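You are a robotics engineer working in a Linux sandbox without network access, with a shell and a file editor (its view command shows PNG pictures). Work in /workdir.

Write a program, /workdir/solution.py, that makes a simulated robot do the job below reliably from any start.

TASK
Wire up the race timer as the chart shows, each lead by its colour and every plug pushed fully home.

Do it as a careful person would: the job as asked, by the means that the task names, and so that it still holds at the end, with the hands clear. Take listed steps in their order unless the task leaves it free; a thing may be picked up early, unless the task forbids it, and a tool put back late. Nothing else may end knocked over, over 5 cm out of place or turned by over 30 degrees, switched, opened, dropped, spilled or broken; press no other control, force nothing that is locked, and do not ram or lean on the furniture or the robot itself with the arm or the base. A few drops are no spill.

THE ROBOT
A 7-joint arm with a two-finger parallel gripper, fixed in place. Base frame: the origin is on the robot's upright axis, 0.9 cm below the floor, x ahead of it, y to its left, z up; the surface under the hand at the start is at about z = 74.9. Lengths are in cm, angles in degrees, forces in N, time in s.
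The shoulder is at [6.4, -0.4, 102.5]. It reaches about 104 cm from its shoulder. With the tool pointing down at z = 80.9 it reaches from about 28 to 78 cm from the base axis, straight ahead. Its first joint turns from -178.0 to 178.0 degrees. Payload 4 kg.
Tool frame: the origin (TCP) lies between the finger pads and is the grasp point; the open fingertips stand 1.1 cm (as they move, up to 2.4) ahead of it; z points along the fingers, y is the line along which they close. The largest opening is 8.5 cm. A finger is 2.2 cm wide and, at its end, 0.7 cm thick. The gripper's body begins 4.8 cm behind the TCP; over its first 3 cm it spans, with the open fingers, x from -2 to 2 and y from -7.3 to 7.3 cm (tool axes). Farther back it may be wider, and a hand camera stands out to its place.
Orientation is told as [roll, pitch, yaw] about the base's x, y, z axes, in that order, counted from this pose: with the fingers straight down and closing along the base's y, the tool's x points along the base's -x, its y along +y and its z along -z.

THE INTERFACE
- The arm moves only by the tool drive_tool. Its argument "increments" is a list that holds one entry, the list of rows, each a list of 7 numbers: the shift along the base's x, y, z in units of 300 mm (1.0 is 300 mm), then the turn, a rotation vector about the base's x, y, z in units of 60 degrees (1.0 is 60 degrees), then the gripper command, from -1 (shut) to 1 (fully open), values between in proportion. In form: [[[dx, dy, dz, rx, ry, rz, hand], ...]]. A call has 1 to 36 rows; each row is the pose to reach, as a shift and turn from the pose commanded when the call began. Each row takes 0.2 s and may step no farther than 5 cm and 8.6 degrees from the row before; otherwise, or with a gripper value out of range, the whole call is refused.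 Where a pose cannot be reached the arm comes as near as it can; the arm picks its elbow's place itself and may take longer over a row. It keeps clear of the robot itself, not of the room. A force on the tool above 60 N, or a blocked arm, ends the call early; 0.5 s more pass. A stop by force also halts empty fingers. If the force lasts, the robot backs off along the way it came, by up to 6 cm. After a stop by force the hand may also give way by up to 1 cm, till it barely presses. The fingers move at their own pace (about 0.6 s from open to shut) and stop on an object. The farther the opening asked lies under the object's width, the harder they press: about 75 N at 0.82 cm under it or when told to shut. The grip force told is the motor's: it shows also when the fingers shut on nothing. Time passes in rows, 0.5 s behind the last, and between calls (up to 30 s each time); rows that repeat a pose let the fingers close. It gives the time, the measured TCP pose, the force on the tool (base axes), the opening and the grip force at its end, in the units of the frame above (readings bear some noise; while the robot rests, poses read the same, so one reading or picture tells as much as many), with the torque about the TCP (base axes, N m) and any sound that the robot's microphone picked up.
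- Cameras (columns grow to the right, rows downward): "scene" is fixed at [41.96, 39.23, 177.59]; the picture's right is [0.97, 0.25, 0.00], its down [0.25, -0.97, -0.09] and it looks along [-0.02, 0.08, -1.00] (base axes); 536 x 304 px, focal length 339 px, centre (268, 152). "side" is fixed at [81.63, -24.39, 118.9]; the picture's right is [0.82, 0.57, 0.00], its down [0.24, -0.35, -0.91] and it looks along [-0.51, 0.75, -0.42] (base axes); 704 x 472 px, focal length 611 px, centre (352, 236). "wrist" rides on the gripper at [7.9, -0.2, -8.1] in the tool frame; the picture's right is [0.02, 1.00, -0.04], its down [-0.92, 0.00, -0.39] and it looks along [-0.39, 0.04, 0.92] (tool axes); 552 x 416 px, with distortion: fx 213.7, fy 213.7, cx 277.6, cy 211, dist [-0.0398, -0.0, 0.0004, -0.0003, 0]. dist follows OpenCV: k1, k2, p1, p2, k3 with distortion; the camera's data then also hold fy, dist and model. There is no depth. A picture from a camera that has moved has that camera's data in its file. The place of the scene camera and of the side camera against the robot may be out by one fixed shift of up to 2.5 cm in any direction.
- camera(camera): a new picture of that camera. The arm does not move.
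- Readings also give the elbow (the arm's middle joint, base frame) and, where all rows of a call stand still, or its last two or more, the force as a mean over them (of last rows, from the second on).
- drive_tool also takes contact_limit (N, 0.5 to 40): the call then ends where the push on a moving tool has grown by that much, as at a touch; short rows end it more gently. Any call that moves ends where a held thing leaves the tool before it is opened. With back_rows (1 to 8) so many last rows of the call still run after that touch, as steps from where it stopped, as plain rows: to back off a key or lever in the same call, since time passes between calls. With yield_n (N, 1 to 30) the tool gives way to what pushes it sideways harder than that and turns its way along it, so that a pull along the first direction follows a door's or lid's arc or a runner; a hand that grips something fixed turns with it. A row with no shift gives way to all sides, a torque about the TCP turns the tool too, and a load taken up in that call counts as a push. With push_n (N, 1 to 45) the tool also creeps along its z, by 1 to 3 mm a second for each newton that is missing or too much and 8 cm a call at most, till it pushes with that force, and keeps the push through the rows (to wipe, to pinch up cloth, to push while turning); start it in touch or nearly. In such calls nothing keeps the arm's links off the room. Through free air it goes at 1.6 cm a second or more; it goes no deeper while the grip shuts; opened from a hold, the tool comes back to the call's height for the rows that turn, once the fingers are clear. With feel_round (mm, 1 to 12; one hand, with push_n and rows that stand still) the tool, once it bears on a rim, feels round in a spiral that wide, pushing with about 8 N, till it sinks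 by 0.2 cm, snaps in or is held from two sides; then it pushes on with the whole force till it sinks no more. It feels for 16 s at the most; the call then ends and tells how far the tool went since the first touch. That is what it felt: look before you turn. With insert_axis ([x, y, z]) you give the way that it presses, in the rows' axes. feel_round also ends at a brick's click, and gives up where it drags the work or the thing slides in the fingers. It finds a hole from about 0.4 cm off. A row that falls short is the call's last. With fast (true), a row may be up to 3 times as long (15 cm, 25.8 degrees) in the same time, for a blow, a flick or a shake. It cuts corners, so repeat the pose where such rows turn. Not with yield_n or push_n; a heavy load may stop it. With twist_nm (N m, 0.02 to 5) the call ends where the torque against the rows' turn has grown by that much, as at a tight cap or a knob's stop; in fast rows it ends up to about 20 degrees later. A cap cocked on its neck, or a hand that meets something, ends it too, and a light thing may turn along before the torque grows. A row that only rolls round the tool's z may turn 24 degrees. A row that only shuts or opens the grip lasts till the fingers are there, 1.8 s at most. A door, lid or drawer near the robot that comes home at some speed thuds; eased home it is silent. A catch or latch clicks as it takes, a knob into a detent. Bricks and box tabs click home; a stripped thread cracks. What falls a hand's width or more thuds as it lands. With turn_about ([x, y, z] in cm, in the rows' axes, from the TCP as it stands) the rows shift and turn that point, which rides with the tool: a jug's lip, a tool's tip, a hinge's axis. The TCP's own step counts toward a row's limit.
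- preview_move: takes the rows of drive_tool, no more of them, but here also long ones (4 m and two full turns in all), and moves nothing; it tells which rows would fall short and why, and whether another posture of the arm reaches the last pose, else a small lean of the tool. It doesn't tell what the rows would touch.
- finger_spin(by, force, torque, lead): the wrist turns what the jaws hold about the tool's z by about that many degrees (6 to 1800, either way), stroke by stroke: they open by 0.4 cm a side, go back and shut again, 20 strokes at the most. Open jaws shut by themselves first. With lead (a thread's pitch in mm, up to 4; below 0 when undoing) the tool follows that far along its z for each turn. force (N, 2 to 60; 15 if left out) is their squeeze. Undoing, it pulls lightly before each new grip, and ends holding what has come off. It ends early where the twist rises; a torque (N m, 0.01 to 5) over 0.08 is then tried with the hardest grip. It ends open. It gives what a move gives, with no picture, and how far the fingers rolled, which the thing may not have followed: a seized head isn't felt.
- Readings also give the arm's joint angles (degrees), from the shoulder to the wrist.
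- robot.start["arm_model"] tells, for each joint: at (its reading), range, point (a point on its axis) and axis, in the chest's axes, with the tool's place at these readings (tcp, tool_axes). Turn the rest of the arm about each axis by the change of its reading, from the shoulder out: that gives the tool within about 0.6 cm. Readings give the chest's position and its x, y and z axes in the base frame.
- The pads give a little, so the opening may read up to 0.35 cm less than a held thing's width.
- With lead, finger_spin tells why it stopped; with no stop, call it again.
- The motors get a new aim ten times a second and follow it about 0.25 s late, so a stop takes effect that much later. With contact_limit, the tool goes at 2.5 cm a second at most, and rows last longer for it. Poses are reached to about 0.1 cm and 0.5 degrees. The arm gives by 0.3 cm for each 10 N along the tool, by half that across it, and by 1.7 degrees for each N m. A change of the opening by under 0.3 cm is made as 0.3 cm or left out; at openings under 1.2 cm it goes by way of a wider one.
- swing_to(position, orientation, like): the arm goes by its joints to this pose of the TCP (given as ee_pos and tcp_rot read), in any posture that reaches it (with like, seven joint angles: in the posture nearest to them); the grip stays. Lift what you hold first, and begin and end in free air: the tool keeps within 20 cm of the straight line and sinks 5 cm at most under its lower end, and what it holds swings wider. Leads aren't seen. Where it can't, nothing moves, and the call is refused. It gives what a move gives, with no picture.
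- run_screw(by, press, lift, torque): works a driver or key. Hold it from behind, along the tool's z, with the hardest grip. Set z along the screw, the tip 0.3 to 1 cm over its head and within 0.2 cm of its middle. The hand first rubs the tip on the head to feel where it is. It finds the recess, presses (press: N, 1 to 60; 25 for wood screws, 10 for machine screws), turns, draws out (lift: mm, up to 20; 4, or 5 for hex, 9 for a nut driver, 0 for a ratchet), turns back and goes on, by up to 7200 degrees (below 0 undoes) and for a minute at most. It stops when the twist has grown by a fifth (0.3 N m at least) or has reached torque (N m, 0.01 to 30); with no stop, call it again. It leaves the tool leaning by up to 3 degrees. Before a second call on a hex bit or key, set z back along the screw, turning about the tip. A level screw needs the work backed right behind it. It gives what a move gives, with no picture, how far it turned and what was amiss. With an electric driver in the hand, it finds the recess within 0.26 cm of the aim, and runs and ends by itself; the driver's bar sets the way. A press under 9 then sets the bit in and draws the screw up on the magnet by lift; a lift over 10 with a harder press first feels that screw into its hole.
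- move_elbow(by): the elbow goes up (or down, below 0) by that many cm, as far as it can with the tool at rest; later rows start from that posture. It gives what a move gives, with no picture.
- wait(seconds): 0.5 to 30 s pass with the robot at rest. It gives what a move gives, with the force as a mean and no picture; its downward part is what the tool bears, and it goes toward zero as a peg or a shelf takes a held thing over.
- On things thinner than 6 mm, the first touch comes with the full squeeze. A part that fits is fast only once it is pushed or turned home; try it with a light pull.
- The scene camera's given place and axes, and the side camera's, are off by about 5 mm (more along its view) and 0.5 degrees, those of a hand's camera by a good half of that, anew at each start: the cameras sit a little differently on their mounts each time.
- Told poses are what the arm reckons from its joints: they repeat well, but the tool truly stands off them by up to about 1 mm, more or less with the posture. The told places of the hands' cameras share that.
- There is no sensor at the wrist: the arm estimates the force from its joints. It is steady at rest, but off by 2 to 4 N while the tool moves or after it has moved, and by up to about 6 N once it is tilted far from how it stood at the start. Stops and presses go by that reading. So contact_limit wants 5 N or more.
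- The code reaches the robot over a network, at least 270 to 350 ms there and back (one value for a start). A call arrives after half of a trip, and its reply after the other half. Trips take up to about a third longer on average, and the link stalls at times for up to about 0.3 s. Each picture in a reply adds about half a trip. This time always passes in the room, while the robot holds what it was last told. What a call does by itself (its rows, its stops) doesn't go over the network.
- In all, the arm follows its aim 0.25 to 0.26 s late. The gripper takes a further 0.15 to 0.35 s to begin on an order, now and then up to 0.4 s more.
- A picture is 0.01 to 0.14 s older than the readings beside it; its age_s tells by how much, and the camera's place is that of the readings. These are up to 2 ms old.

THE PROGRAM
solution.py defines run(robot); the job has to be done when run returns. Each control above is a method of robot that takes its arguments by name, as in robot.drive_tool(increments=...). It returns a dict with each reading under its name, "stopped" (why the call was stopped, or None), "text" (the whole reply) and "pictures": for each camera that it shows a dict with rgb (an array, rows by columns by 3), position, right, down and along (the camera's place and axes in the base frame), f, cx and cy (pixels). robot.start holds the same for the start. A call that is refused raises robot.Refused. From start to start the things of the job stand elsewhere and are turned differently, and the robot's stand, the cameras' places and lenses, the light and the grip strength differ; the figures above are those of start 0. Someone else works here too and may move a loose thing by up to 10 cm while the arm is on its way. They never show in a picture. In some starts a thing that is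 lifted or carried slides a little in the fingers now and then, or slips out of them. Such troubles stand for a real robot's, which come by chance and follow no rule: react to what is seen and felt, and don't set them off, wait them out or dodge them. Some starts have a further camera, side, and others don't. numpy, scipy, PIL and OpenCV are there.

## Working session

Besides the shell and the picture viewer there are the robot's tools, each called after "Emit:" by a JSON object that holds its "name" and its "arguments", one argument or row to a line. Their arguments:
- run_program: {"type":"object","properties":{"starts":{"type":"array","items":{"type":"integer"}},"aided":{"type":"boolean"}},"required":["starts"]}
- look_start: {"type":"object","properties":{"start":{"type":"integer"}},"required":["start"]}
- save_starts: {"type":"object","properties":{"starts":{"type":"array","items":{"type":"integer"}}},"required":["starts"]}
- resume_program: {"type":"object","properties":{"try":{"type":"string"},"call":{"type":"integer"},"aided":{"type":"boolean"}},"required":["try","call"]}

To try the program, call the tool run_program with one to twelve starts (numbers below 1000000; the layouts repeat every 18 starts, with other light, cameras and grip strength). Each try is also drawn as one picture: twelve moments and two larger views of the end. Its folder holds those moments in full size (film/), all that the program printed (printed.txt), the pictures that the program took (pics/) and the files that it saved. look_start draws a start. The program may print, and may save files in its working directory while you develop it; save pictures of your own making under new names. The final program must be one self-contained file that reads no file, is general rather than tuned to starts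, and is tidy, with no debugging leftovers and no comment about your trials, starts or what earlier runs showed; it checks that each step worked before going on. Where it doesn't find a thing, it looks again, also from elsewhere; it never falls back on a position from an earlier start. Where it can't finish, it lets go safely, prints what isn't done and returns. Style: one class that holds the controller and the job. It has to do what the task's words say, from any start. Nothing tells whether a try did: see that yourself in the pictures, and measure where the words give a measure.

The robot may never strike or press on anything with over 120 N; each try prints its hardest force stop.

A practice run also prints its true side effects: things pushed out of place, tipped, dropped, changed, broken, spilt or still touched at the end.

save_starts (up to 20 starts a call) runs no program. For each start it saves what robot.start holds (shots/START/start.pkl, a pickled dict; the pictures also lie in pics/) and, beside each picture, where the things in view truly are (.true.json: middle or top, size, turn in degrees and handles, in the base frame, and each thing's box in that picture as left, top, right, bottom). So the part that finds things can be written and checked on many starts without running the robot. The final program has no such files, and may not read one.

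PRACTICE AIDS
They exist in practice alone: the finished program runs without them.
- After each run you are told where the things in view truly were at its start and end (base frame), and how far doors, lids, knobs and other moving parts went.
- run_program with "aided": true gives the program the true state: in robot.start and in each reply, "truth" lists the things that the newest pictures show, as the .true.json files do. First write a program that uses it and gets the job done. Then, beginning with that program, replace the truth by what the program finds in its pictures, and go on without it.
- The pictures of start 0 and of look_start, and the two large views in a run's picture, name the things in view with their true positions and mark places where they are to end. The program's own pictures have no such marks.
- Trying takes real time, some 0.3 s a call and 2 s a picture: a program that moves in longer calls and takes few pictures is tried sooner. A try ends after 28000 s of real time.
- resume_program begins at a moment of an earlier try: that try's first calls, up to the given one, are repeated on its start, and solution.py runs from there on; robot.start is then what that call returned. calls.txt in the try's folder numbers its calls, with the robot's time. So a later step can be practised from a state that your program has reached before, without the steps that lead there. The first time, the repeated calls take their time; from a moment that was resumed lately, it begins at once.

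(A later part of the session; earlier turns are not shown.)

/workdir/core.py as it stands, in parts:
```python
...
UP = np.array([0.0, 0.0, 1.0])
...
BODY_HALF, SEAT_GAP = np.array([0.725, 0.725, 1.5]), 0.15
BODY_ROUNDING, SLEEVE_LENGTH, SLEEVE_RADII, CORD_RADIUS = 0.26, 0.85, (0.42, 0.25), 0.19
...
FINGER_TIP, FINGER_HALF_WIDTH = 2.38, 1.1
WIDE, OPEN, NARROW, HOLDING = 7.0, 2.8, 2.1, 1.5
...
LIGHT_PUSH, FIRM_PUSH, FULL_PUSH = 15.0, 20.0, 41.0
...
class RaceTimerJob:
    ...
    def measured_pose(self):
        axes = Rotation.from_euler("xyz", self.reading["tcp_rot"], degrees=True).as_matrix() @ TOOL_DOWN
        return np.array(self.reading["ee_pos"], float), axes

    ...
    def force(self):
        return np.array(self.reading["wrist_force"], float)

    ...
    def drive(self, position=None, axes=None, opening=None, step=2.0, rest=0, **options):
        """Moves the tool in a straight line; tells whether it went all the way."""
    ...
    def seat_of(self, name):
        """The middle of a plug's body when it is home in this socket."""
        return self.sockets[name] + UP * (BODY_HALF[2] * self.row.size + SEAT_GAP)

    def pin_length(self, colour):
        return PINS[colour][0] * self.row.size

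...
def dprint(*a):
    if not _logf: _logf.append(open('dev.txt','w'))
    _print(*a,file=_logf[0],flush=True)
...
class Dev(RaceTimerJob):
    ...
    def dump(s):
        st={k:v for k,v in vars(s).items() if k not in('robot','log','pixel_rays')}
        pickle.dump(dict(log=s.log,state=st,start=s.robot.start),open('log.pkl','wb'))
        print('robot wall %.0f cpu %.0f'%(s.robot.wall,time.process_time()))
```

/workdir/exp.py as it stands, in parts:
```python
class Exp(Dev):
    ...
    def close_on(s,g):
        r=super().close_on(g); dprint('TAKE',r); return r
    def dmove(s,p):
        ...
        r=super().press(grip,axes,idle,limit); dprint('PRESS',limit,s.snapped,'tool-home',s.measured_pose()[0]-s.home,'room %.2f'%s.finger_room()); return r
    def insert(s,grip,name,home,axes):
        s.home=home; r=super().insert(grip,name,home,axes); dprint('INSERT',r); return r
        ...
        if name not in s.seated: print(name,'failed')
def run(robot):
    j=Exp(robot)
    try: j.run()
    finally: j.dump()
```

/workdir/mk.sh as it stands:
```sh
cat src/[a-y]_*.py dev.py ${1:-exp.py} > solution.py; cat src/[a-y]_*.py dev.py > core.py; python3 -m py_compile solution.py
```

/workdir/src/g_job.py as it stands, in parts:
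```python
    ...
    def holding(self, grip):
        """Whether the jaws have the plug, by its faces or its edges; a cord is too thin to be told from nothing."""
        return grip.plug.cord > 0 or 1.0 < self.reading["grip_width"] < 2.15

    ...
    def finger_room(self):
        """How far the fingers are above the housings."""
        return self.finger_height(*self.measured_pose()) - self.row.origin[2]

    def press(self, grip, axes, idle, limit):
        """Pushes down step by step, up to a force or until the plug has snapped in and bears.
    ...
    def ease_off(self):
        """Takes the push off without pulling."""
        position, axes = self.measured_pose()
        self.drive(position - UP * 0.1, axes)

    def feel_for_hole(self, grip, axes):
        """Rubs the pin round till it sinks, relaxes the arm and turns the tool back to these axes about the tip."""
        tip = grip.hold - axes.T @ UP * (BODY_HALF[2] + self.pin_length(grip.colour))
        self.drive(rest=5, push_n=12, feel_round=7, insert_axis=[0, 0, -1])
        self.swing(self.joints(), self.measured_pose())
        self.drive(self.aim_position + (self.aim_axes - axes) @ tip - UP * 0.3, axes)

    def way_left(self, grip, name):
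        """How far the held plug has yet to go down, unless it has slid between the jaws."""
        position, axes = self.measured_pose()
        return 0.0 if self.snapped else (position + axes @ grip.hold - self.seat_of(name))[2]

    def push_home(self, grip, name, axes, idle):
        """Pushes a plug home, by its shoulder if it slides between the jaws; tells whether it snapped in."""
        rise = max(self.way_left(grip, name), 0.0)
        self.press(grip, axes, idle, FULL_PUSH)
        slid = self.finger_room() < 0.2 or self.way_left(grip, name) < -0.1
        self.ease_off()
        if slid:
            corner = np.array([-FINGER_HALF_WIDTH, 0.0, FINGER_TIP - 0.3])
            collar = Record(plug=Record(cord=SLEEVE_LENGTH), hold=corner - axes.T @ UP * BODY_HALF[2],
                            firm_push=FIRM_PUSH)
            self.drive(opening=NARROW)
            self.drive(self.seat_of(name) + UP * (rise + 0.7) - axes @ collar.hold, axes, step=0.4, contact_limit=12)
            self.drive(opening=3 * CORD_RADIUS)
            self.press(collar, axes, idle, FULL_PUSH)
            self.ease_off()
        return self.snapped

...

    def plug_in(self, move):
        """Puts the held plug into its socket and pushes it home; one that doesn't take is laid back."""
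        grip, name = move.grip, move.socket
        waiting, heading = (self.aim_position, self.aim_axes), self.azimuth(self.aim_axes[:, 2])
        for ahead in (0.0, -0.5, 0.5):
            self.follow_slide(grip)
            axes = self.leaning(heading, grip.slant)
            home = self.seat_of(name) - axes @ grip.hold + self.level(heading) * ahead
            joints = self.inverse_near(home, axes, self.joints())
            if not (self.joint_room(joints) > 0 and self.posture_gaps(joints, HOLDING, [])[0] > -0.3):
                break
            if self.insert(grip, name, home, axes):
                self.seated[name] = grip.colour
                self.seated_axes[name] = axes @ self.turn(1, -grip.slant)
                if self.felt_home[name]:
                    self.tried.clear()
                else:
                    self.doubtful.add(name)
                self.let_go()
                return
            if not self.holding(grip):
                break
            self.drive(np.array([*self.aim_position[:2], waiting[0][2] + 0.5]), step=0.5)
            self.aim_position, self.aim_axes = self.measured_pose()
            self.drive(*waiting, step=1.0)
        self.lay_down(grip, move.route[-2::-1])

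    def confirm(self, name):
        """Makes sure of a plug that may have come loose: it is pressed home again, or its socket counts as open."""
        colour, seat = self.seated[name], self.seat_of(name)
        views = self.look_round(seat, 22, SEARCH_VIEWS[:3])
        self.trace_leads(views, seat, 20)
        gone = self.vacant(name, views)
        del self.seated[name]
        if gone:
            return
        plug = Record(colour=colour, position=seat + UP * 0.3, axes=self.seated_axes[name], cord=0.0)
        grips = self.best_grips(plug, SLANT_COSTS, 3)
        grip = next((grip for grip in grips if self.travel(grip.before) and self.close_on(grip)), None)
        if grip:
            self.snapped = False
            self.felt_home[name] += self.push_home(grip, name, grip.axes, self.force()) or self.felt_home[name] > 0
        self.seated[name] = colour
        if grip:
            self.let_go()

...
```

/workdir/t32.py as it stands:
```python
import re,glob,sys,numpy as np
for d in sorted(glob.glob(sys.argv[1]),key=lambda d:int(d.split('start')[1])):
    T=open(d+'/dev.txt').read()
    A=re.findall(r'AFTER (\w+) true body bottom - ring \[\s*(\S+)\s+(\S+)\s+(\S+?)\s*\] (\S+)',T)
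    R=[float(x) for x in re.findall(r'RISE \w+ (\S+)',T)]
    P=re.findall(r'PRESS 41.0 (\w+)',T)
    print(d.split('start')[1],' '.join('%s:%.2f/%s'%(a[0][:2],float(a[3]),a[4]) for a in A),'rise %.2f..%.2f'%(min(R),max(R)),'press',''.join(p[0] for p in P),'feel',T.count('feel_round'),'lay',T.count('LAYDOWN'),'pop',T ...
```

Emit:
{"name": "run_program", "arguments": {
  "starts": [2023,90,6,86],
  "aided": true
}}

```text
start 2023: the program ran to its end; ended at 942 s after 480 calls; force stops 0; side effects: none; picture: runs/036_start2023/film.png
truly, at the start (base frame, cm): yellow timer lead middle [56.4, 52.6, 73.7]; yellow plug middle [49.7, 51.2, 74.1], turned -21.0 degrees; yellow plug middle [57.7, 43.9, 74.1], turned -26.0 degrees; green timer lead middle [60.2, 54.6, 73.6]; green plug middle [44.1, 59.6, 74.1], turned -67.0 degrees; green plug middle [60.5, 39.2, 74.1], turned -46.0 degrees; red timer lead middle [78.6, 18.5, 73.6]; red plug middle [83.8, 3.4, 74.1], turned -65.0 degrees; red plug middle [63.9, 20.8, 74.1], turned -10.0 degrees; blue timer lead middle [76.4, 15.1, 73.7]; blue plug middle [70.1, 9.8, 74.1], turned -74.0 degrees; blue plug middle [70.4, 17.0, 74.1], turned -70.0 degrees
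truly, at the end (base frame, cm): yellow timer lead middle [40.5, 44.7, 84.5]; yellow plug middle [36.2, 48.3, 78.7], turned -7.0 degrees; yellow plug middle [42.1, 39.6, 78.8], turned -40.0 degrees; green timer lead middle [38.7, 46.3, 86.7]; green plug middle [30.6, 56.6, 77.7], turned -42.0 degrees; green plug middle [44.9, 35.2, 77.7], turned -16.0 degrees; red timer lead middle [64.9, 10.4, 81.1]; red plug middle [70.0, -2.4, 77.7], turned -29.0 degrees; red plug middle [55.7, 19.0, 77.7], turned -35.0 degrees; blue timer lead middle [61.7, 10.8, 84.5]; blue plug middle [64.4, 5.9, 78.5], turned -62.0 degrees; blue plug middle [58.6, 14.7, 78.5], turned 76.0 degrees
robot wall 884 cpu 73

start 90: the program ran to its end; ended at 925 s after 477 calls; force stops 0; side effects: none; picture: runs/036_start90/film.png
truly, at the start (base frame, cm): yellow timer lead middle [41.5, 62.4, 75.4]; yellow plug middle [33.6, 61.2, 75.7], turned -32.0 degrees; yellow plug middle [42.5, 54.1, 75.7], turned -38.0 degrees; green timer lead middle [33.9, 68.5, 75.2]; green plug middle [17.8, 66.8, 75.7], turned -25.0 degrees; green plug middle [38.1, 56.1, 75.7], turned -72.0 degrees; red timer lead middle [63.4, 40.9, 75.4]; red plug middle [68.0, 24.2, 75.7], turned -41.0 degrees; red plug middle [46.6, 45.2, 75.7], turned -43.0 degrees; blue timer lead middle [59.0, 39.5, 75.3]; blue plug middle [62.6, 35.3, 75.7], turned -14.0 degrees; blue plug middle [55.4, 31.0, 75.7], turned -1.0 degrees
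truly, at the end (base frame, cm): yellow timer lead middle [19.3, 55.3, 86.7]; yellow plug middle [15.6, 57.9, 80.7], turned 6.0 degrees; yellow plug middle [22.8, 51.3, 80.6], turned 3.0 degrees; green timer lead middle [18.0, 57.7, 89.6]; green plug middle [8.4, 64.7, 79.6], turned -3.0 degrees; green plug middle [26.8, 47.6, 79.6], turned 8.0 degrees; red timer lead middle [52.4, 24.6, 89.5]; red plug middle [60.4, 16.4, 79.6], turned -55.0 degrees; red plug middle [42.1, 33.4, 79.6], turned -85.0 degrees; blue timer lead middle [49.8, 27.0, 86.7]; blue plug middle [53.1, 23.2, 80.4], turned -42.0 degrees; blue plug middle [46.0, 29.7, 80.4], turned 56.0 degrees
robot wall 912 cpu 79

start 6: the program ran to its end; ended at 925 s after 470 calls; force stops 0; side effects: none; picture: runs/036_start6/film.png
truly, at the start (base frame, cm): yellow timer lead middle [30.4, 70.2, 75.1]; yellow plug middle [22.3, 68.1, 75.5], turned -52.0 degrees; yellow plug middle [30.5, 62.6, 75.5], turned -36.0 degrees; green timer lead middle [30.5, 73.3, 75.0]; green plug middle [17.8, 68.3, 75.5], turned 11.0 degrees; green plug middle [41.4, 62.1, 75.5], turned -44.0 degrees; red timer lead middle [65.9, 47.6, 75.0]; red plug middle [76.3, 29.8, 75.5], turned -4.0 degrees; red plug middle [49.8, 48.9, 75.5], turned -27.0 degrees; blue timer lead middle [65.7, 40.4, 75.1]; blue plug middle [62.4, 34.2, 75.5], turned -71.0 degrees; blue plug middle [56.9, 42.1, 75.5], turned -83.0 degrees
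truly, at the end (base frame, cm): yellow timer lead middle [17.5, 55.5, 86.7]; yellow plug middle [13.5, 57.8, 80.5], turned 2.0 degrees; yellow plug middle [21.0, 51.9, 80.5], turned -45.0 degrees; green timer lead middle [15.8, 59.5, 84.7]; green plug middle [5.6, 63.9, 79.5], turned 3.0 degrees; green plug middle [25.4, 48.6, 79.5], turned 12.0 degrees; red timer lead middle [50.8, 27.0, 89.8]; red plug middle [61.8, 20.4, 79.5], turned -43.0 degrees; red plug middle [42.0, 35.7, 79.5], turned -77.0 degrees; blue timer lead middle [50.0, 29.8, 86.7]; blue plug middle [53.9, 26.6, 80.2], turned -40.0 degrees; blue plug middle [46.3, 32.4, 80.3], turned 62.0 degrees
robot wall 922 cpu 84

start 86: the program ran to its end; ended at 905 s after 438 calls; force stops 0; side effects: none; picture: runs/036_start86/film.png
truly, at the start (base frame, cm): yellow timer lead middle [54.2, 25.4, 74.5]; yellow plug middle [45.8, 29.1, 75.0], turned -81.0 degrees; yellow plug middle [52.1, 17.1, 75.0], turned -55.0 degrees; green timer lead middle [66.8, 22.0, 74.9]; green plug middle [59.8, 36.1, 75.0], turned -65.0 degrees; green plug middle [57.5, 10.0, 75.0], turned -94.0 degrees; red timer lead middle [58.1, -3.4, 74.5]; red plug middle [49.4, -18.1, 75.0], turned -87.0 degrees; red plug middle [47.7, 10.9, 75.0], turned -87.0 degrees; blue timer lead middle [59.3, -9.0, 74.8]; blue plug middle [54.4, -11.1, 75.0], turned -126.0 degrees; blue plug middle [52.2, -4.0, 75.0], turned -94.0 degrees; wiring chart middle [78.6, 19.5, 88.2], turned -83.0 degrees
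truly, at the end (base frame, cm): yellow timer lead middle [36.9, 34.1, 86.1]; yellow plug middle [36.1, 38.3, 80.0], turned -3.0 degrees; yellow plug middle [36.8, 28.8, 80.0], turned 11.0 degrees; green timer lead middle [37.0, 33.0, 84.5]; green plug middle [35.6, 48.2, 78.9], turned -57.0 degrees; green plug middle [37.0, 23.3, 78.9], turned 38.0 degrees; red timer lead middle [40.0, -9.9, 84.2]; red plug middle [39.5, -22.7, 78.9], turned -78.0 degrees; red plug middle [38.2, 2.3, 78.9], turned -142.0 degrees; blue timer lead middle [39.6, -8.4, 86.0]; blue plug middle [39.0, -12.7, 79.7], turned -167.0 degrees; blue plug middle [38.4, -3.2, 79.7], turned -154.0 degrees
robot wall 872 cpu 83
```

```bash
cd /workdir && cat > t43.py <<'EOF'
import glob,re,sys
for d in sorted(glob.glob(sys.argv[1]+'/dev.txt')):
    L=open(d).read().split('\n'); print(d.split('/')[-2])
    for i,l in enumerate(L):
        if l.startswith('HELD'): sl=re.search(r'\] (\S+) ->',l)[1]
        if l.startswith('COLLAR'):
            m=re.search(r'F (\[.*?\]) g (\S+)',L[i-2]); a=next(x for x in L[i:] if x.startswith(('AFTER','CONFIRM')))
            print('  slant',sl[:2],m[1],'g',m[2],l.split()[-1],L[i-1][11:],a.replace('true body bottom - ring','')[6:])
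EOF
python3 t43.py 'runs/036_*'; grep -c pop runs/036_*/dev.txt; grep -A1 COLLAR runs/036_start90/dev.txt | grep -o "photo.*" | tr '\n' ' '
```

```text
036_start2023
  slant 83 [-4.0, 0.4, 36.0] g 0.84 3.1 True tool-home [0.19 0.1  2.  ] room 2.72 DISPLAY  [0.07 0.06 0.07] 1
  slant 50 [-5.3, -0.7, 38.0] g 0.84 3.7 True tool-home [ 0.35 -0.06  2.58] room 2.73 D  [0.06 0.02 0.07] 0
  slant 83 [-3.0, -1.7, 38.0] g 0.8 3.7 True tool-home [0.02 0.19 2.  ] room 2.72 SUPPLY  [-0.03  0.04  0.05] 1
  slant 30 [-3.1, -2.7, 36.4] g 0.76 2.5 True tool-home [0.72 0.8  2.14] room 2.73 A  [0.07 0.08 0.05] 3
  slant 83 [-3.4, -3.8, 37.4] g 0.84 3.8 True tool-home [0.39 0.42 2.01] room 2.72 START  [0.02 0.02 0.01] 0
  slant 78 [-4.1, -1.9, 37.8] g 0.8 3.4 True tool-home [0.14 0.37 2.07] room 2.73 B  [0.03 0.04 0.01] 0
  slant 78 [-5.4, -0.9, 36.3] g 0.8 3.7 True tool-home [0.24 0.28 2.05] room 2.72 C  [0.01 0.06 0.01] 0
  slant 83 [-2.8, 1.6, 37.3] g 0.8 4.0 True tool-home [0.34 0.55 2.36] room 2.71 GOAL  [0.02 0.08 0.01] 0
036_start6
  slant 88 [2.6, -0.5, 40.0] g 0.72 37.4 True tool-home [0.01 0.1  2.74] room 3.63 SUPPLY  [-0.    0.16  0.1 ] 4
  slant 30 [1.6, -6.4, 39.3] g 0.8 28.8 True tool-home [-0.21  0.25  2.28] room 2.97 A  [-0.06  0.    0.1 ] 0
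  slant 83 [-1.3, -0.6, 39.0] g 0.72 33.0 True tool-home [0.04 0.11 2.64] room 3.46 DISPLAY  [0.04 0.05 0.04] 0
  slant 58 [-0.4, -0.2, 38.9] g 0.8 30.7 True tool-home [ 0.33 -0.16  2.4 ] room 3.01 D  [-0.    0.01  0.14] 1
  slant 88 [2.7, -1.3, 39.7] g 0.8 29.5 True tool-home [ 0.01 -0.04  2.39] room 3.28 START  [0.01 0.05 0.13] 1
  slant 88 [2.5, 0.3, 38.4] g 0.72 29.7 True tool-home [-0.06  0.29  2.6 ] room 3.49 B  [-0.    0.06  0.13] 0
  slant 88 [0.3, 1.6, 39.8] g 0.72 31.2 True tool-home [0.2  0.2  2.71] room 3.59 GOAL  [0.03 0.06 0.13] 0
  slant 78 [-2.5, 2.3, 37.6] g 0.24 27.0 True tool-home [-0.4  -0.08  2.2 ] room 2.97 C  [ 0.04 -0.05  0.13] 0
036_start86
  slant 65 [2.1, -1.5, 36.7] g 0.72 40.5 True tool-home [0.1  0.89 2.84] room 3.48 SUPPLY  [-0.05  0.07 -0.02] 3
  slant 65 [3.8, -1.4, 40.4] g 0.68 41.5 True tool-home [-0.03  0.56  2.2 ] room 3.19 A  [ 0.04  0.06 -0.02] 2
  slant 65 [0.8, 0.5, 36.8] g 0.72 39.2 True tool-home [ 0.17 -0.76  2.62] room 3.27 DISPLAY  [ 0.   -0.01 -0.08] 0
  slant 58 [2.2, 1.3, 40.3] g 0.68 42.4 True tool-home [-0.01 -0.19  2.64] room 3.26 D  [-0.09  0.   -0.08] 1
  slant 72 [3.0, -1.7, 40.4] g 0.75 39.6 True tool-home [0.53 0.16 2.54] room 3.24 GOAL  [-0.04 -0.02 -0.08] 1
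  slant 72 [1.7, 3.4, 39.3] g 0.72 49.2 True tool-home [ 0.31 -0.38  2.61] room 3.31 C  [ 0.01  0.   -0.08] 0
  slant 88 [3.1, -1.0, 37.0] g 0.75 40.7 True tool-home [-0.13  0.03  2.45] room 3.33 START  [-0.11 -0.02 -0.08] 0
  slant 72 [1.6, -2.6, 37.8] g 0.72 49.3 True tool-home [-0.28  0.36  2.62] room 3.31 B  [-0.06  0.06 -0.08] 1
036_start90
  slant 83 [-2.2, -4.0, 42.8] g 0.88 21.1 True tool-home [-0.12  0.49  2.12] room 2.94 SUPPLY  [-0.03  0.12  0.09] 4
  slant 40 [-2.8, -2.1, 46.8] g 0.64 67.4 True tool-home [-0.09  0.84  2.5 ] room 3.11 A  [ 0.03 -0.05 -0.01] 0
  slant 83 [-4.7, -3.2, 39.9] g 0.88 21.2 True tool-home [0.15 0.26 2.13] room 2.94 DISPLAY  [-0.03 -0.01  0.02] 1
  slant 65 [-0.8, -3.2, 37.6] g 0.72 67.5 True tool-home [ 0.52 -0.3   2.85] room 3.27 D  [-0.08 -0.05  0.02] 0
  slant 83 [-3.0, -3.3, 37.2] g 0.88 21.1 True tool-home [0.23 0.22 2.11] room 2.92 GOAL  [ 0.04 -0.02  0.01] 1
  slant 72 [-1.7, -1.6, 39.2] g 0.83 19.2 True tool-home [0.64 0.09 2.16] room 2.86 C  [ 0.03 -0.07  0.01] 1
  slant 88 [-1.6, 2.0, 40.4] g 0.67 70.6 True tool-home [-0.03 -0.06  2.69] room 3.57 START  [0.01 0.02 0.01] 0
  slant 83 [-1.5, -1.3, 37.5] g 0.72 83.7 True tool-home [-0.03  0.09  2.6 ] room 3.41 B  [ 0.01 -0.03  0.01] 0
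runs/036_start2023/dev.txt:0
runs/036_start6/dev.txt:0
runs/036_start86/dev.txt:0
runs/036_start90/dev.txt:0
photo 14 photo 23 photo 31 photo 40 photo 48 photo 56 photo 64 photo 72 
```

```bash
cd /workdir && python3 - <<'EOF'
p='src/g_job.py'; s=open(p).read()
def rep(a,b):
    global s
    assert s.count(a)==1,a
    s=s.replace(a,b)
a=s.index('    def push_home('); b=s.index('    def plug_in(')
s=s[:a]+'''    def pin_is_in(self, grip, name):
        pin = self.pin_length(grip.colour)
        return self.way_left(grip, name) < max(pin - 0.6, 0.6 * pin)

    def push_by_shoulder(self, place, axes, idle):
        """Pushes on the top of a plug that stands no higher than this place, with the jaws round its sleeve."""
        corner = np.array([-FINGER_HALF_WIDTH, 0.0, FINGER_TIP - 0.3])
        collar = Record(plug=Record(cord=SLEEVE_LENGTH), hold=corner - axes.T @ UP * BODY_HALF[2], firm_push=FIRM_PUSH)
        self.drive(opening=NARROW)
        self.drive(place - axes @ collar.hold, axes, step=0.4, contact_limit=12)
        self.drive(opening=1.8 * SLEEVE_RADII[0])
        self.press(collar, axes, idle, FULL_PUSH)
        self.ease_off()

    def push_home(self, grip, name, axes, idle):
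        """Pushes the held plug home, by its shoulder if the grip won't do it; tells whether its pin is in."""
        rise = max(self.way_left(grip, name), 0.0)
        self.press(grip, axes, idle, FULL_PUSH)
        bears = self.snapped and self.finger_room() > 0.2
        self.ease_off()
        if not self.pin_is_in(grip, name):
            return False
        if not (bears and self.snapped):
            self.push_by_shoulder(self.seat_of(name) + UP * (rise + 0.7), axes, idle)
        if self.snapped or self.felt_home[name]:
            self.felt_home[name] += 1
        return True

    def insert(self, grip, name, home, axes):
        """Lowers the plug, feels for the hole if need be and pushes it home; tells whether its pin is in."""
        above = home + UP * self.pin_length(grip.colour)
        self.drive(above + UP * 1.2, axes, step=1.0)
        self.aim_position, self.aim_axes = self.measured_pose()
        if not (self.drive(above + UP * 0.6, axes) and self.holding(grip)):
            return False
        idle, self.snapped, self.felt_home[name] = self.force(), False, 0
        self.press(grip, axes, idle, min(LIGHT_PUSH, grip.firm_push))
        if self.holding(grip) and not self.pin_is_in(grip, name):
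            self.ease_off()
            self.feel_for_hole(grip, axes)
        if self.holding(grip) and (self.pin_is_in(grip, name) or self.way_left(grip, name) < 0.9):
            return self.push_home(grip, name, axes, idle)
        self.ease_off()
        return False

'''+s[b:]
rep('''            self.felt_home[name] += self.push_home(grip, name, grip.axes, self.force()) or self.felt_home[name] > 0
''','''            self.push_home(grip, name, grip.axes, self.force())
''')
open(p,'w').write(s)

s=open('exp.py').read()
s=s.replace("    def insert(s,","    def push_by_shoulder(s,*a):\n        dprint('SHOULDER',s.snapped); super().push_by_shoulder(*a)\n    def insert(s,")
s=s.replace("dprint('TAKE',r)","dprint('TAKE',r,s.reading['gripper_force'])")
open('exp.py','w').write(s)
s=s[:s.index('def run(robot):')]+'''class Weak(Exp):
    def insert(s,grip,*a):
        if s.opening==0 and s.reading['gripper_force']>35:
            s.drive(opening=1.25,rest=3); grip.firm_push=np.clip(0.55*s.reading['gripper_force'],10,20); dprint('WEAK',s.reading['gripper_force'])
        return super().insert(grip,*a)
def run(robot):
    j=Weak(robot)
    try: j.run()
    finally: j.dump()
'''
open('x11.py','w').write(s)
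EOF
./mk.sh x11.py; awk 'length>120' src/*.py; sed -i "s/'feel',/'sh',T.count('SHOULDER'),'grip',re.findall(r'TAKE True (\\\\S+)',T)[:1],'feel',/" t32.py
```

```text
(no output)
```

Emit:
{"name": "run_program", "arguments": {
  "starts": [2023,90,71,91,1013,94],
  "aided": true
}}

```text
start 2023: the program ran to its end; ended at 1142 s after 511 calls; force stops 0; side effects: none; picture: runs/037_start2023/film.png
truly, at the start (base frame, cm): yellow timer lead middle [56.4, 52.6, 73.7]; yellow plug middle [49.7, 51.2, 74.1], turned -21.0 degrees; yellow plug middle [57.7, 43.9, 74.1], turned -26.0 degrees; green timer lead middle [60.2, 54.6, 73.6]; green plug middle [44.1, 59.6, 74.1], turned -67.0 degrees; green plug middle [60.5, 39.2, 74.1], turned -46.0 degrees; red timer lead middle [78.6, 18.5, 73.6]; red plug middle [83.8, 3.4, 74.1], turned -65.0 degrees; red plug middle [63.9, 20.8, 74.1], turned -10.0 degrees; blue timer lead middle [76.4, 15.1, 73.7]; blue plug middle [70.1, 9.8, 74.1], turned -74.0 degrees; blue plug middle [70.4, 17.0, 74.1], turned -70.0 degrees
truly, at the end (base frame, cm): yellow timer lead middle [39.8, 44.4, 84.4]; yellow plug middle [36.1, 48.3, 78.7], turned -6.0 degrees; yellow plug middle [42.0, 39.4, 78.7], turned -67.0 degrees; green timer lead middle [38.7, 46.2, 86.7]; green plug middle [30.6, 56.6, 77.7], turned -43.0 degrees; green plug middle [44.9, 35.2, 77.7], turned -16.0 degrees; red timer lead middle [66.6, 11.3, 83.1]; red plug middle [70.0, -2.4, 77.7], turned -50.0 degrees; red plug middle [55.7, 19.0, 77.7], turned -40.0 degrees; blue timer lead middle [61.7, 10.8, 84.5]; blue plug middle [64.4, 5.9, 78.5], turned -61.0 degrees; blue plug middle [58.6, 14.7, 78.5], turned 67.0 degrees
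robot wall 1000 cpu 91

start 90: the program ran to its end; ended at 1246 s after 619 calls; force stops 0; side effects: none; picture: runs/037_start90/film.png
truly, at the start (base frame, cm): yellow timer lead middle [41.5, 62.4, 75.4]; yellow plug middle [33.6, 61.2, 75.7], turned -32.0 degrees; yellow plug middle [42.5, 54.1, 75.7], turned -38.0 degrees; green timer lead middle [33.9, 68.5, 75.2]; green plug middle [17.8, 66.8, 75.7], turned -25.0 degrees; green plug middle [38.1, 56.1, 75.7], turned -72.0 degrees; red timer lead middle [63.4, 40.9, 75.4]; red plug middle [68.0, 24.2, 75.7], turned -41.0 degrees; red plug middle [46.6, 45.2, 75.7], turned -43.0 degrees; blue timer lead middle [59.0, 39.5, 75.3]; blue plug middle [62.6, 35.3, 75.7], turned -14.0 degrees; blue plug middle [55.4, 31.0, 75.7], turned -1.0 degrees
truly, at the end (base frame, cm): yellow timer lead middle [19.3, 55.5, 86.8]; yellow plug middle [15.6, 57.9, 80.7], turned 7.0 degrees; yellow plug middle [22.7, 51.5, 80.7], turned 13.0 degrees; green timer lead middle [17.8, 57.4, 89.7]; green plug middle [8.4, 64.7, 79.6], turned -6.0 degrees; green plug middle [26.8, 47.6, 79.6], turned 7.0 degrees; red timer lead middle [52.2, 24.5, 89.5]; red plug middle [60.4, 16.4, 79.6], turned -54.0 degrees; red plug middle [42.1, 33.5, 79.6], turned -83.0 degrees; blue timer lead middle [49.9, 26.9, 86.8]; blue plug middle [53.1, 23.2, 80.4], turned -43.0 degrees; blue plug middle [46.1, 29.7, 80.5], turned 61.0 degrees
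CONFIRM A True True
robot wall 1202 cpu 90

start 71: the program ran to its end; ended at 1063 s after 488 calls; force stops 0; side effects: none; picture: runs/037_start71/film.png
truly, at the start (base frame, cm): yellow timer lead middle [15.2, 63.6, 74.1]; yellow plug middle [7.1, 62.7, 74.5], turned -37.0 degrees; yellow plug middle [15.0, 56.5, 74.5], turned -59.0 degrees; green timer lead middle [22.9, 78.4, 74.1]; green plug middle [5.4, 81.2, 74.5], turned -47.0 degrees; green plug middle [25.5, 63.8, 74.5], turned -38.0 degrees; red timer lead middle [48.0, 50.8, 74.0]; red plug middle [59.1, 37.0, 74.5], turned 6.0 degrees; red plug middle [29.8, 53.3, 74.5], turned -42.0 degrees; blue timer lead middle [48.8, 41.0, 74.1]; blue plug middle [47.0, 36.6, 74.5], turned -75.0 degrees; blue plug middle [40.8, 37.7, 74.5], turned -43.0 degrees
truly, at the end (base frame, cm): yellow timer lead middle [5.3, 55.8, 85.5]; yellow plug middle [1.4, 58.4, 79.4], turned 17.0 degrees; yellow plug middle [9.2, 52.3, 79.4], turned 25.0 degrees; green timer lead middle [5.8, 58.2, 87.6]; green plug middle [-6.5, 64.6, 78.4], turned -4.0 degrees; green plug middle [13.4, 49.0, 78.4], turned 12.0 degrees; red timer lead middle [40.0, 26.5, 86.2]; red plug middle [49.4, 20.7, 78.4], turned -29.0 degrees; red plug middle [29.5, 36.3, 78.4], turned -79.0 degrees; blue timer lead middle [38.6, 30.3, 85.4]; blue plug middle [41.5, 26.9, 79.2], turned -97.0 degrees; blue plug middle [33.7, 33.0, 79.2], turned -113.0 degrees
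robot wall 985 cpu 101

start 91: the program ran to its end; ended at 1274 s after 571 calls; force stops 0; side effects: none; picture: runs/037_start91/film.png
truly, at the start (base frame, cm): yellow timer lead middle [24.0, 62.0, 74.3]; yellow plug middle [16.8, 58.2, 74.7], turned -17.0 degrees; yellow plug middle [27.1, 54.9, 74.7], turned -27.0 degrees; green timer lead middle [28.0, 65.4, 74.3]; green plug middle [13.6, 70.7, 74.7], turned -53.0 degrees; green plug middle [34.6, 49.8, 74.7], turned -46.0 degrees; red timer lead middle [61.5, 41.2, 74.3]; red plug middle [62.2, 23.5, 74.7], turned -45.0 degrees; red plug middle [45.3, 46.2, 74.7], turned -52.0 degrees; blue timer lead middle [62.7, 39.3, 74.3]; blue plug middle [57.8, 32.8, 74.7], turned -83.0 degrees; blue plug middle [55.9, 43.6, 74.7], turned -74.0 degrees
truly, at the end (base frame, cm): yellow timer lead middle [14.1, 50.4, 85.6]; yellow plug middle [10.2, 53.4, 79.5], turned 15.0 degrees; yellow plug middle [18.1, 47.1, 79.5], turned 39.0 degrees; green timer lead middle [12.0, 53.8, 83.5]; green plug middle [2.4, 59.7, 78.6], turned 1.0 degrees; green plug middle [22.2, 43.7, 78.6], turned 16.0 degrees; red timer lead middle [47.0, 21.8, 88.5]; red plug middle [57.7, 15.1, 78.6], turned -44.0 degrees; red plug middle [38.0, 31.0, 78.6], turned -89.0 degrees; blue timer lead middle [46.8, 25.6, 85.1]; blue plug middle [50.0, 21.4, 79.3], turned -90.0 degrees; blue plug middle [42.2, 27.6, 79.3], turned 56.0 degrees
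robot wall 1218 cpu 120

start 1013: the program ran to its end; ended at 1108 s after 486 calls; force stops 0; side effects: none; picture: runs/037_start1013/film.png
truly, at the start (base frame, cm): yellow timer lead middle [40.6, 43.9, 74.4]; yellow plug middle [36.1, 48.6, 74.8], turned -114.0 degrees; yellow plug middle [33.8, 45.3, 74.8], turned -134.0 degrees; green timer lead middle [49.6, 54.4, 74.3]; green plug middle [35.0, 59.2, 74.8], turned -41.0 degrees; green plug middle [52.2, 36.7, 74.8], turned -8.0 degrees; red timer lead middle [65.4, 16.8, 74.4]; red plug middle [61.3, 0.5, 74.8], turned -72.0 degrees; red plug middle [52.8, 23.6, 74.8], turned -61.0 degrees; blue timer lead middle [61.6, 19.3, 74.4]; blue plug middle [62.5, 13.8, 74.8], turned -56.0 degrees; blue plug middle [52.3, 16.7, 74.8], turned -42.0 degrees
truly, at the end (base frame, cm): yellow timer lead middle [24.4, 42.2, 85.7]; yellow plug middle [21.4, 44.9, 79.7], turned 23.0 degrees; yellow plug middle [26.9, 37.0, 79.8], turned 77.0 degrees; green timer lead middle [26.2, 45.6, 85.4]; green plug middle [15.8, 53.1, 78.7], turned -53.0 degrees; green plug middle [29.9, 32.5, 78.7], turned 70.0 degrees; red timer lead middle [47.0, 5.9, 86.5]; red plug middle [55.8, -5.6, 78.7], turned -26.0 degrees; red plug middle [41.7, 15.1, 78.7], turned -93.0 degrees; blue timer lead middle [48.2, 6.2, 85.7]; blue plug middle [50.1, 2.7, 79.5], turned -179.0 degrees; blue plug middle [44.8, 10.6, 79.5], turned -140.0 degrees
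robot wall 1043 cpu 107

start 94: the program ran to its end; ended at 1166 s after 526 calls; force stops 0; side effects: none; picture: runs/037_start94/film.png
truly, at the start (base frame, cm): yellow timer lead middle [36.0, 71.7, 74.5]; yellow plug middle [29.8, 72.2, 74.9], turned -29.0 degrees; yellow plug middle [33.4, 64.3, 74.9], turned -67.0 degrees; green timer lead middle [32.6, 77.1, 74.4]; green plug middle [19.1, 77.4, 74.9], turned -7.0 degrees; green plug middle [40.8, 58.8, 74.9], turned -4.0 degrees; red timer lead middle [59.5, 42.0, 74.4]; red plug middle [62.9, 25.1, 74.9], turned -41.0 degrees; red plug middle [43.4, 42.9, 74.9], turned -35.0 degrees; blue timer lead middle [58.1, 39.6, 74.5]; blue plug middle [57.4, 32.1, 74.9], turned -36.0 degrees; blue plug middle [51.0, 36.5, 74.9], turned -34.0 degrees
truly, at the end (base frame, cm): yellow timer lead middle [19.2, 58.1, 85.5]; yellow plug middle [15.3, 61.2, 79.6], turned -10.0 degrees; yellow plug middle [21.9, 53.5, 79.6], turned -37.0 degrees; green timer lead middle [20.1, 61.0, 87.6]; green plug middle [8.7, 68.7, 78.7], turned -34.0 degrees; green plug middle [25.4, 49.5, 78.7], turned -69.0 degrees; red timer lead middle [44.4, 22.9, 87.0]; red plug middle [55.3, 15.1, 78.7], turned -39.0 degrees; red plug middle [38.6, 34.3, 78.7], turned -99.0 degrees; blue timer lead middle [45.9, 26.9, 85.7]; blue plug middle [48.7, 22.7, 79.4], turned -59.0 degrees; blue plug middle [42.1, 30.3, 79.4], turned 0.0 degrees
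robot wall 1047 cpu 129
```

```bash
cd /workdir && cat src/*.py > solution.py && python3 -m py_compile solution.py && awk 'length>120' solution.py; wc -l solution.py; cp solution.py old/final3.py; python3 t32.py 'runs/037_*' | head -120; cat t40.py
```

```text
1614 solution.py
71 DI:0.13/1 D:0.13/0 SU:0.10/0 A:0.10/0 B:0.11/0 ST:0.11/0 GO:0.11/0 C:0.11/0 rise -0.00..0.10 press TTTTTTTT sh 0 grip ['65.3'] feel 1 lay 0 pop 0 conf 0 snag 0 TF 6 take- 0
90 SU:0.09/3 A:0.39/13 DI:0.03/1 D:0.13/2 ST:0.02/0 B:0.02/0 GO:0.02/0 C:0.02/1 rise -0.05..0.10 press TFFTFTFTFTFTFTTT sh 7 grip ['85.7'] feel 1 lay 0 pop 0 conf 1 snag 7 TF 2 take- 0
91 SU:0.03/0 A:0.03/0 DI:0.06/0 D:0.06/1 GO:0.13/1 C:0.13/0 B:0.13/0 ST:0.13/1 rise -0.05..-0.00 press TFTFTTTTTTTTT sh 5 grip ['56.8'] feel 3 lay 2 pop 0 conf 0 snag 5 TF 4 take- 0
94 D:-0.01/0 DI:-0.01/0 SU:-0.04/0 A:-0.04/0 B:0.05/1 ST:0.05/0 GO:0.05/1 C:0.05/0 rise -0.05..-0.00 press TTTTTTTT sh 0 grip ['29.4'] feel 1 lay 2 pop 0 conf 0 snag 0 TF 0 take- 0
1013 DI:0.11/0 D:0.11/0 SU:0.08/0 A:0.18/3 B:0.11/0 ST:0.11/0 GO:0.11/0 C:0.11/1 rise -0.05..0.15 press TTTTTTTT sh 0 grip ['58.6'] feel 2 lay 1 pop 0 conf 0 snag 0 TF 1 take- 0
2023 DI:0.08/0 D:0.08/1 SU:0.06/0 A:0.06/0 C:0.02/0 GO:0.02/0 ST:0.02/0 B:0.02/0 rise -0.05..-0.00 press TTTTTTTTT sh 1 grip ['21.7'] feel 0 lay 1 pop 0 conf 0 snag 1 TF 0 take- 0
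import numpy as np
# yellow x2, green x2, red x2, blue x2 at the end, as reported by the run
D={2010:[[17.3,46.4,80.5],[22.8,38.0,80.6],[11.8,54.8,79.5],[25.7,33.6,79.5],[50.7,-4.6,79.5],[36.9,16.6,79.5],[45.2,3.8,80.3],[39.8,12.2,80.3]],
2011:[[45.5,29.9,79.7],[43.4,19.8,79.7],[47.5,39.6,78.7],[42.4,14.6,78.7],[33.4,-30.0,78.7],[38.4,-5.0,78.7],[35.4,-20.2,79.4],[37.4,-10.2,79.4]],
2012:[[36.2,38.2,79.9],[36.7,28.7,79.9],[35.6,48.2,78.9],[37.0,23.3,78.9],[39.5,-22.7,78.9],[38.1,2.3,78.9],[39.0,-12.7,79.7],[38.4,-3.2,79.7]],
2013:[[32.5,43.5,79.8],[34.3,33.5,79.9],[30.7,53.4,78.9],[35.1,28.4,78.9],[43.0,-16.5,78.9],[38.6,8.5,78.9],[41.3,-6.7,79.7],[39.5,3.3,79.6]],
2014:[[16.7,56.9,79.0],[23.2,48.8,79.0],[10.5,64.7,78.0],[26.5,44.7,78.0],[55.0,9.3,78.0],[38.9,29.3,78.0],[48.7,17.1,78.8],[42.2,25.2,78.8]],
2015:[[1.4,58.4,79.5],[8.9,52.4,79.6],[-6.5,64.6,78.5],[13.2,49.1,78.5],[49.4,20.8,78.5],[29.7,36.2,78.5],[41.5,26.9,79.3],[34.0,32.8,79.3]],
2016:[[15.7,57.9,80.6],[22.8,51.3,80.6],[8.4,64.7,79.6],[26.8,47.6,79.6],[60.4,16.4,79.6],[42.0,33.5,79.6],[53.1,23.2,80.4],[46.1,29.7,80.4]],
2017:[[10.2,53.4,79.5],[18.1,47.1,79.6],[2.4,59.6,78.6],[22.2,43.7,78.6],[57.7,15.1,78.6],[38.0,31.0,78.6],[49.9,21.4,79.3],[42.1,27.7,79.3]],
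2018:[[21.8,57.1,79.7],[27.3,48.1,79.7],[16.7,65.6,78.7],[30.0,43.7,78.7],[53.6,5.0,78.7],[40.3,26.9,78.7],[48.4,13.5,79.5],[43.0,22.5,79.5]],
2019:[[12.9,53.7,80.4],[20.8,47.9,80.4],[4.8,59.7,79.4],[25.1,44.7,79.5],[61.9,17.4,79.4],[41.6,32.5,79.4],[53.8,23.4,80.2],[45.9,29.3,80.2]],
2020:[[15.3,61.2,79.6],[21.9,53.5,79.6],[8.7,68.7,78.7],[25.4,49.6,78.7],[55.3,15.1,78.7],[38.6,34.3,78.7],[48.7,22.7,79.4],[42.1,30.3,79.4]],
2021:[[21.4,44.9,79.8],[26.7,37.0,79.8],[15.8,53.2,78.7],[29.9,32.5,78.7],[55.8,-5.5,78.7],[41.7,15.1,78.7],[50.1,2.7,79.6],[44.8,10.6,79.6]]}
np.set_printoptions(precision=1,suppress=True,linewidth=200)
for k,P in D.items():
    P=np.array(P); m=P[:,:2].mean(0); w=P[2,:2]-P[4,:2]; w/=np.linalg.norm(w)
    print(k,'along',(P[:,:2]-m)@w,'off line %.2f'%np.abs((P[:,:2]-m)@[w[1],-w[0]]).max(),'dz',P[:,2]-P[2:6,2].min())
```

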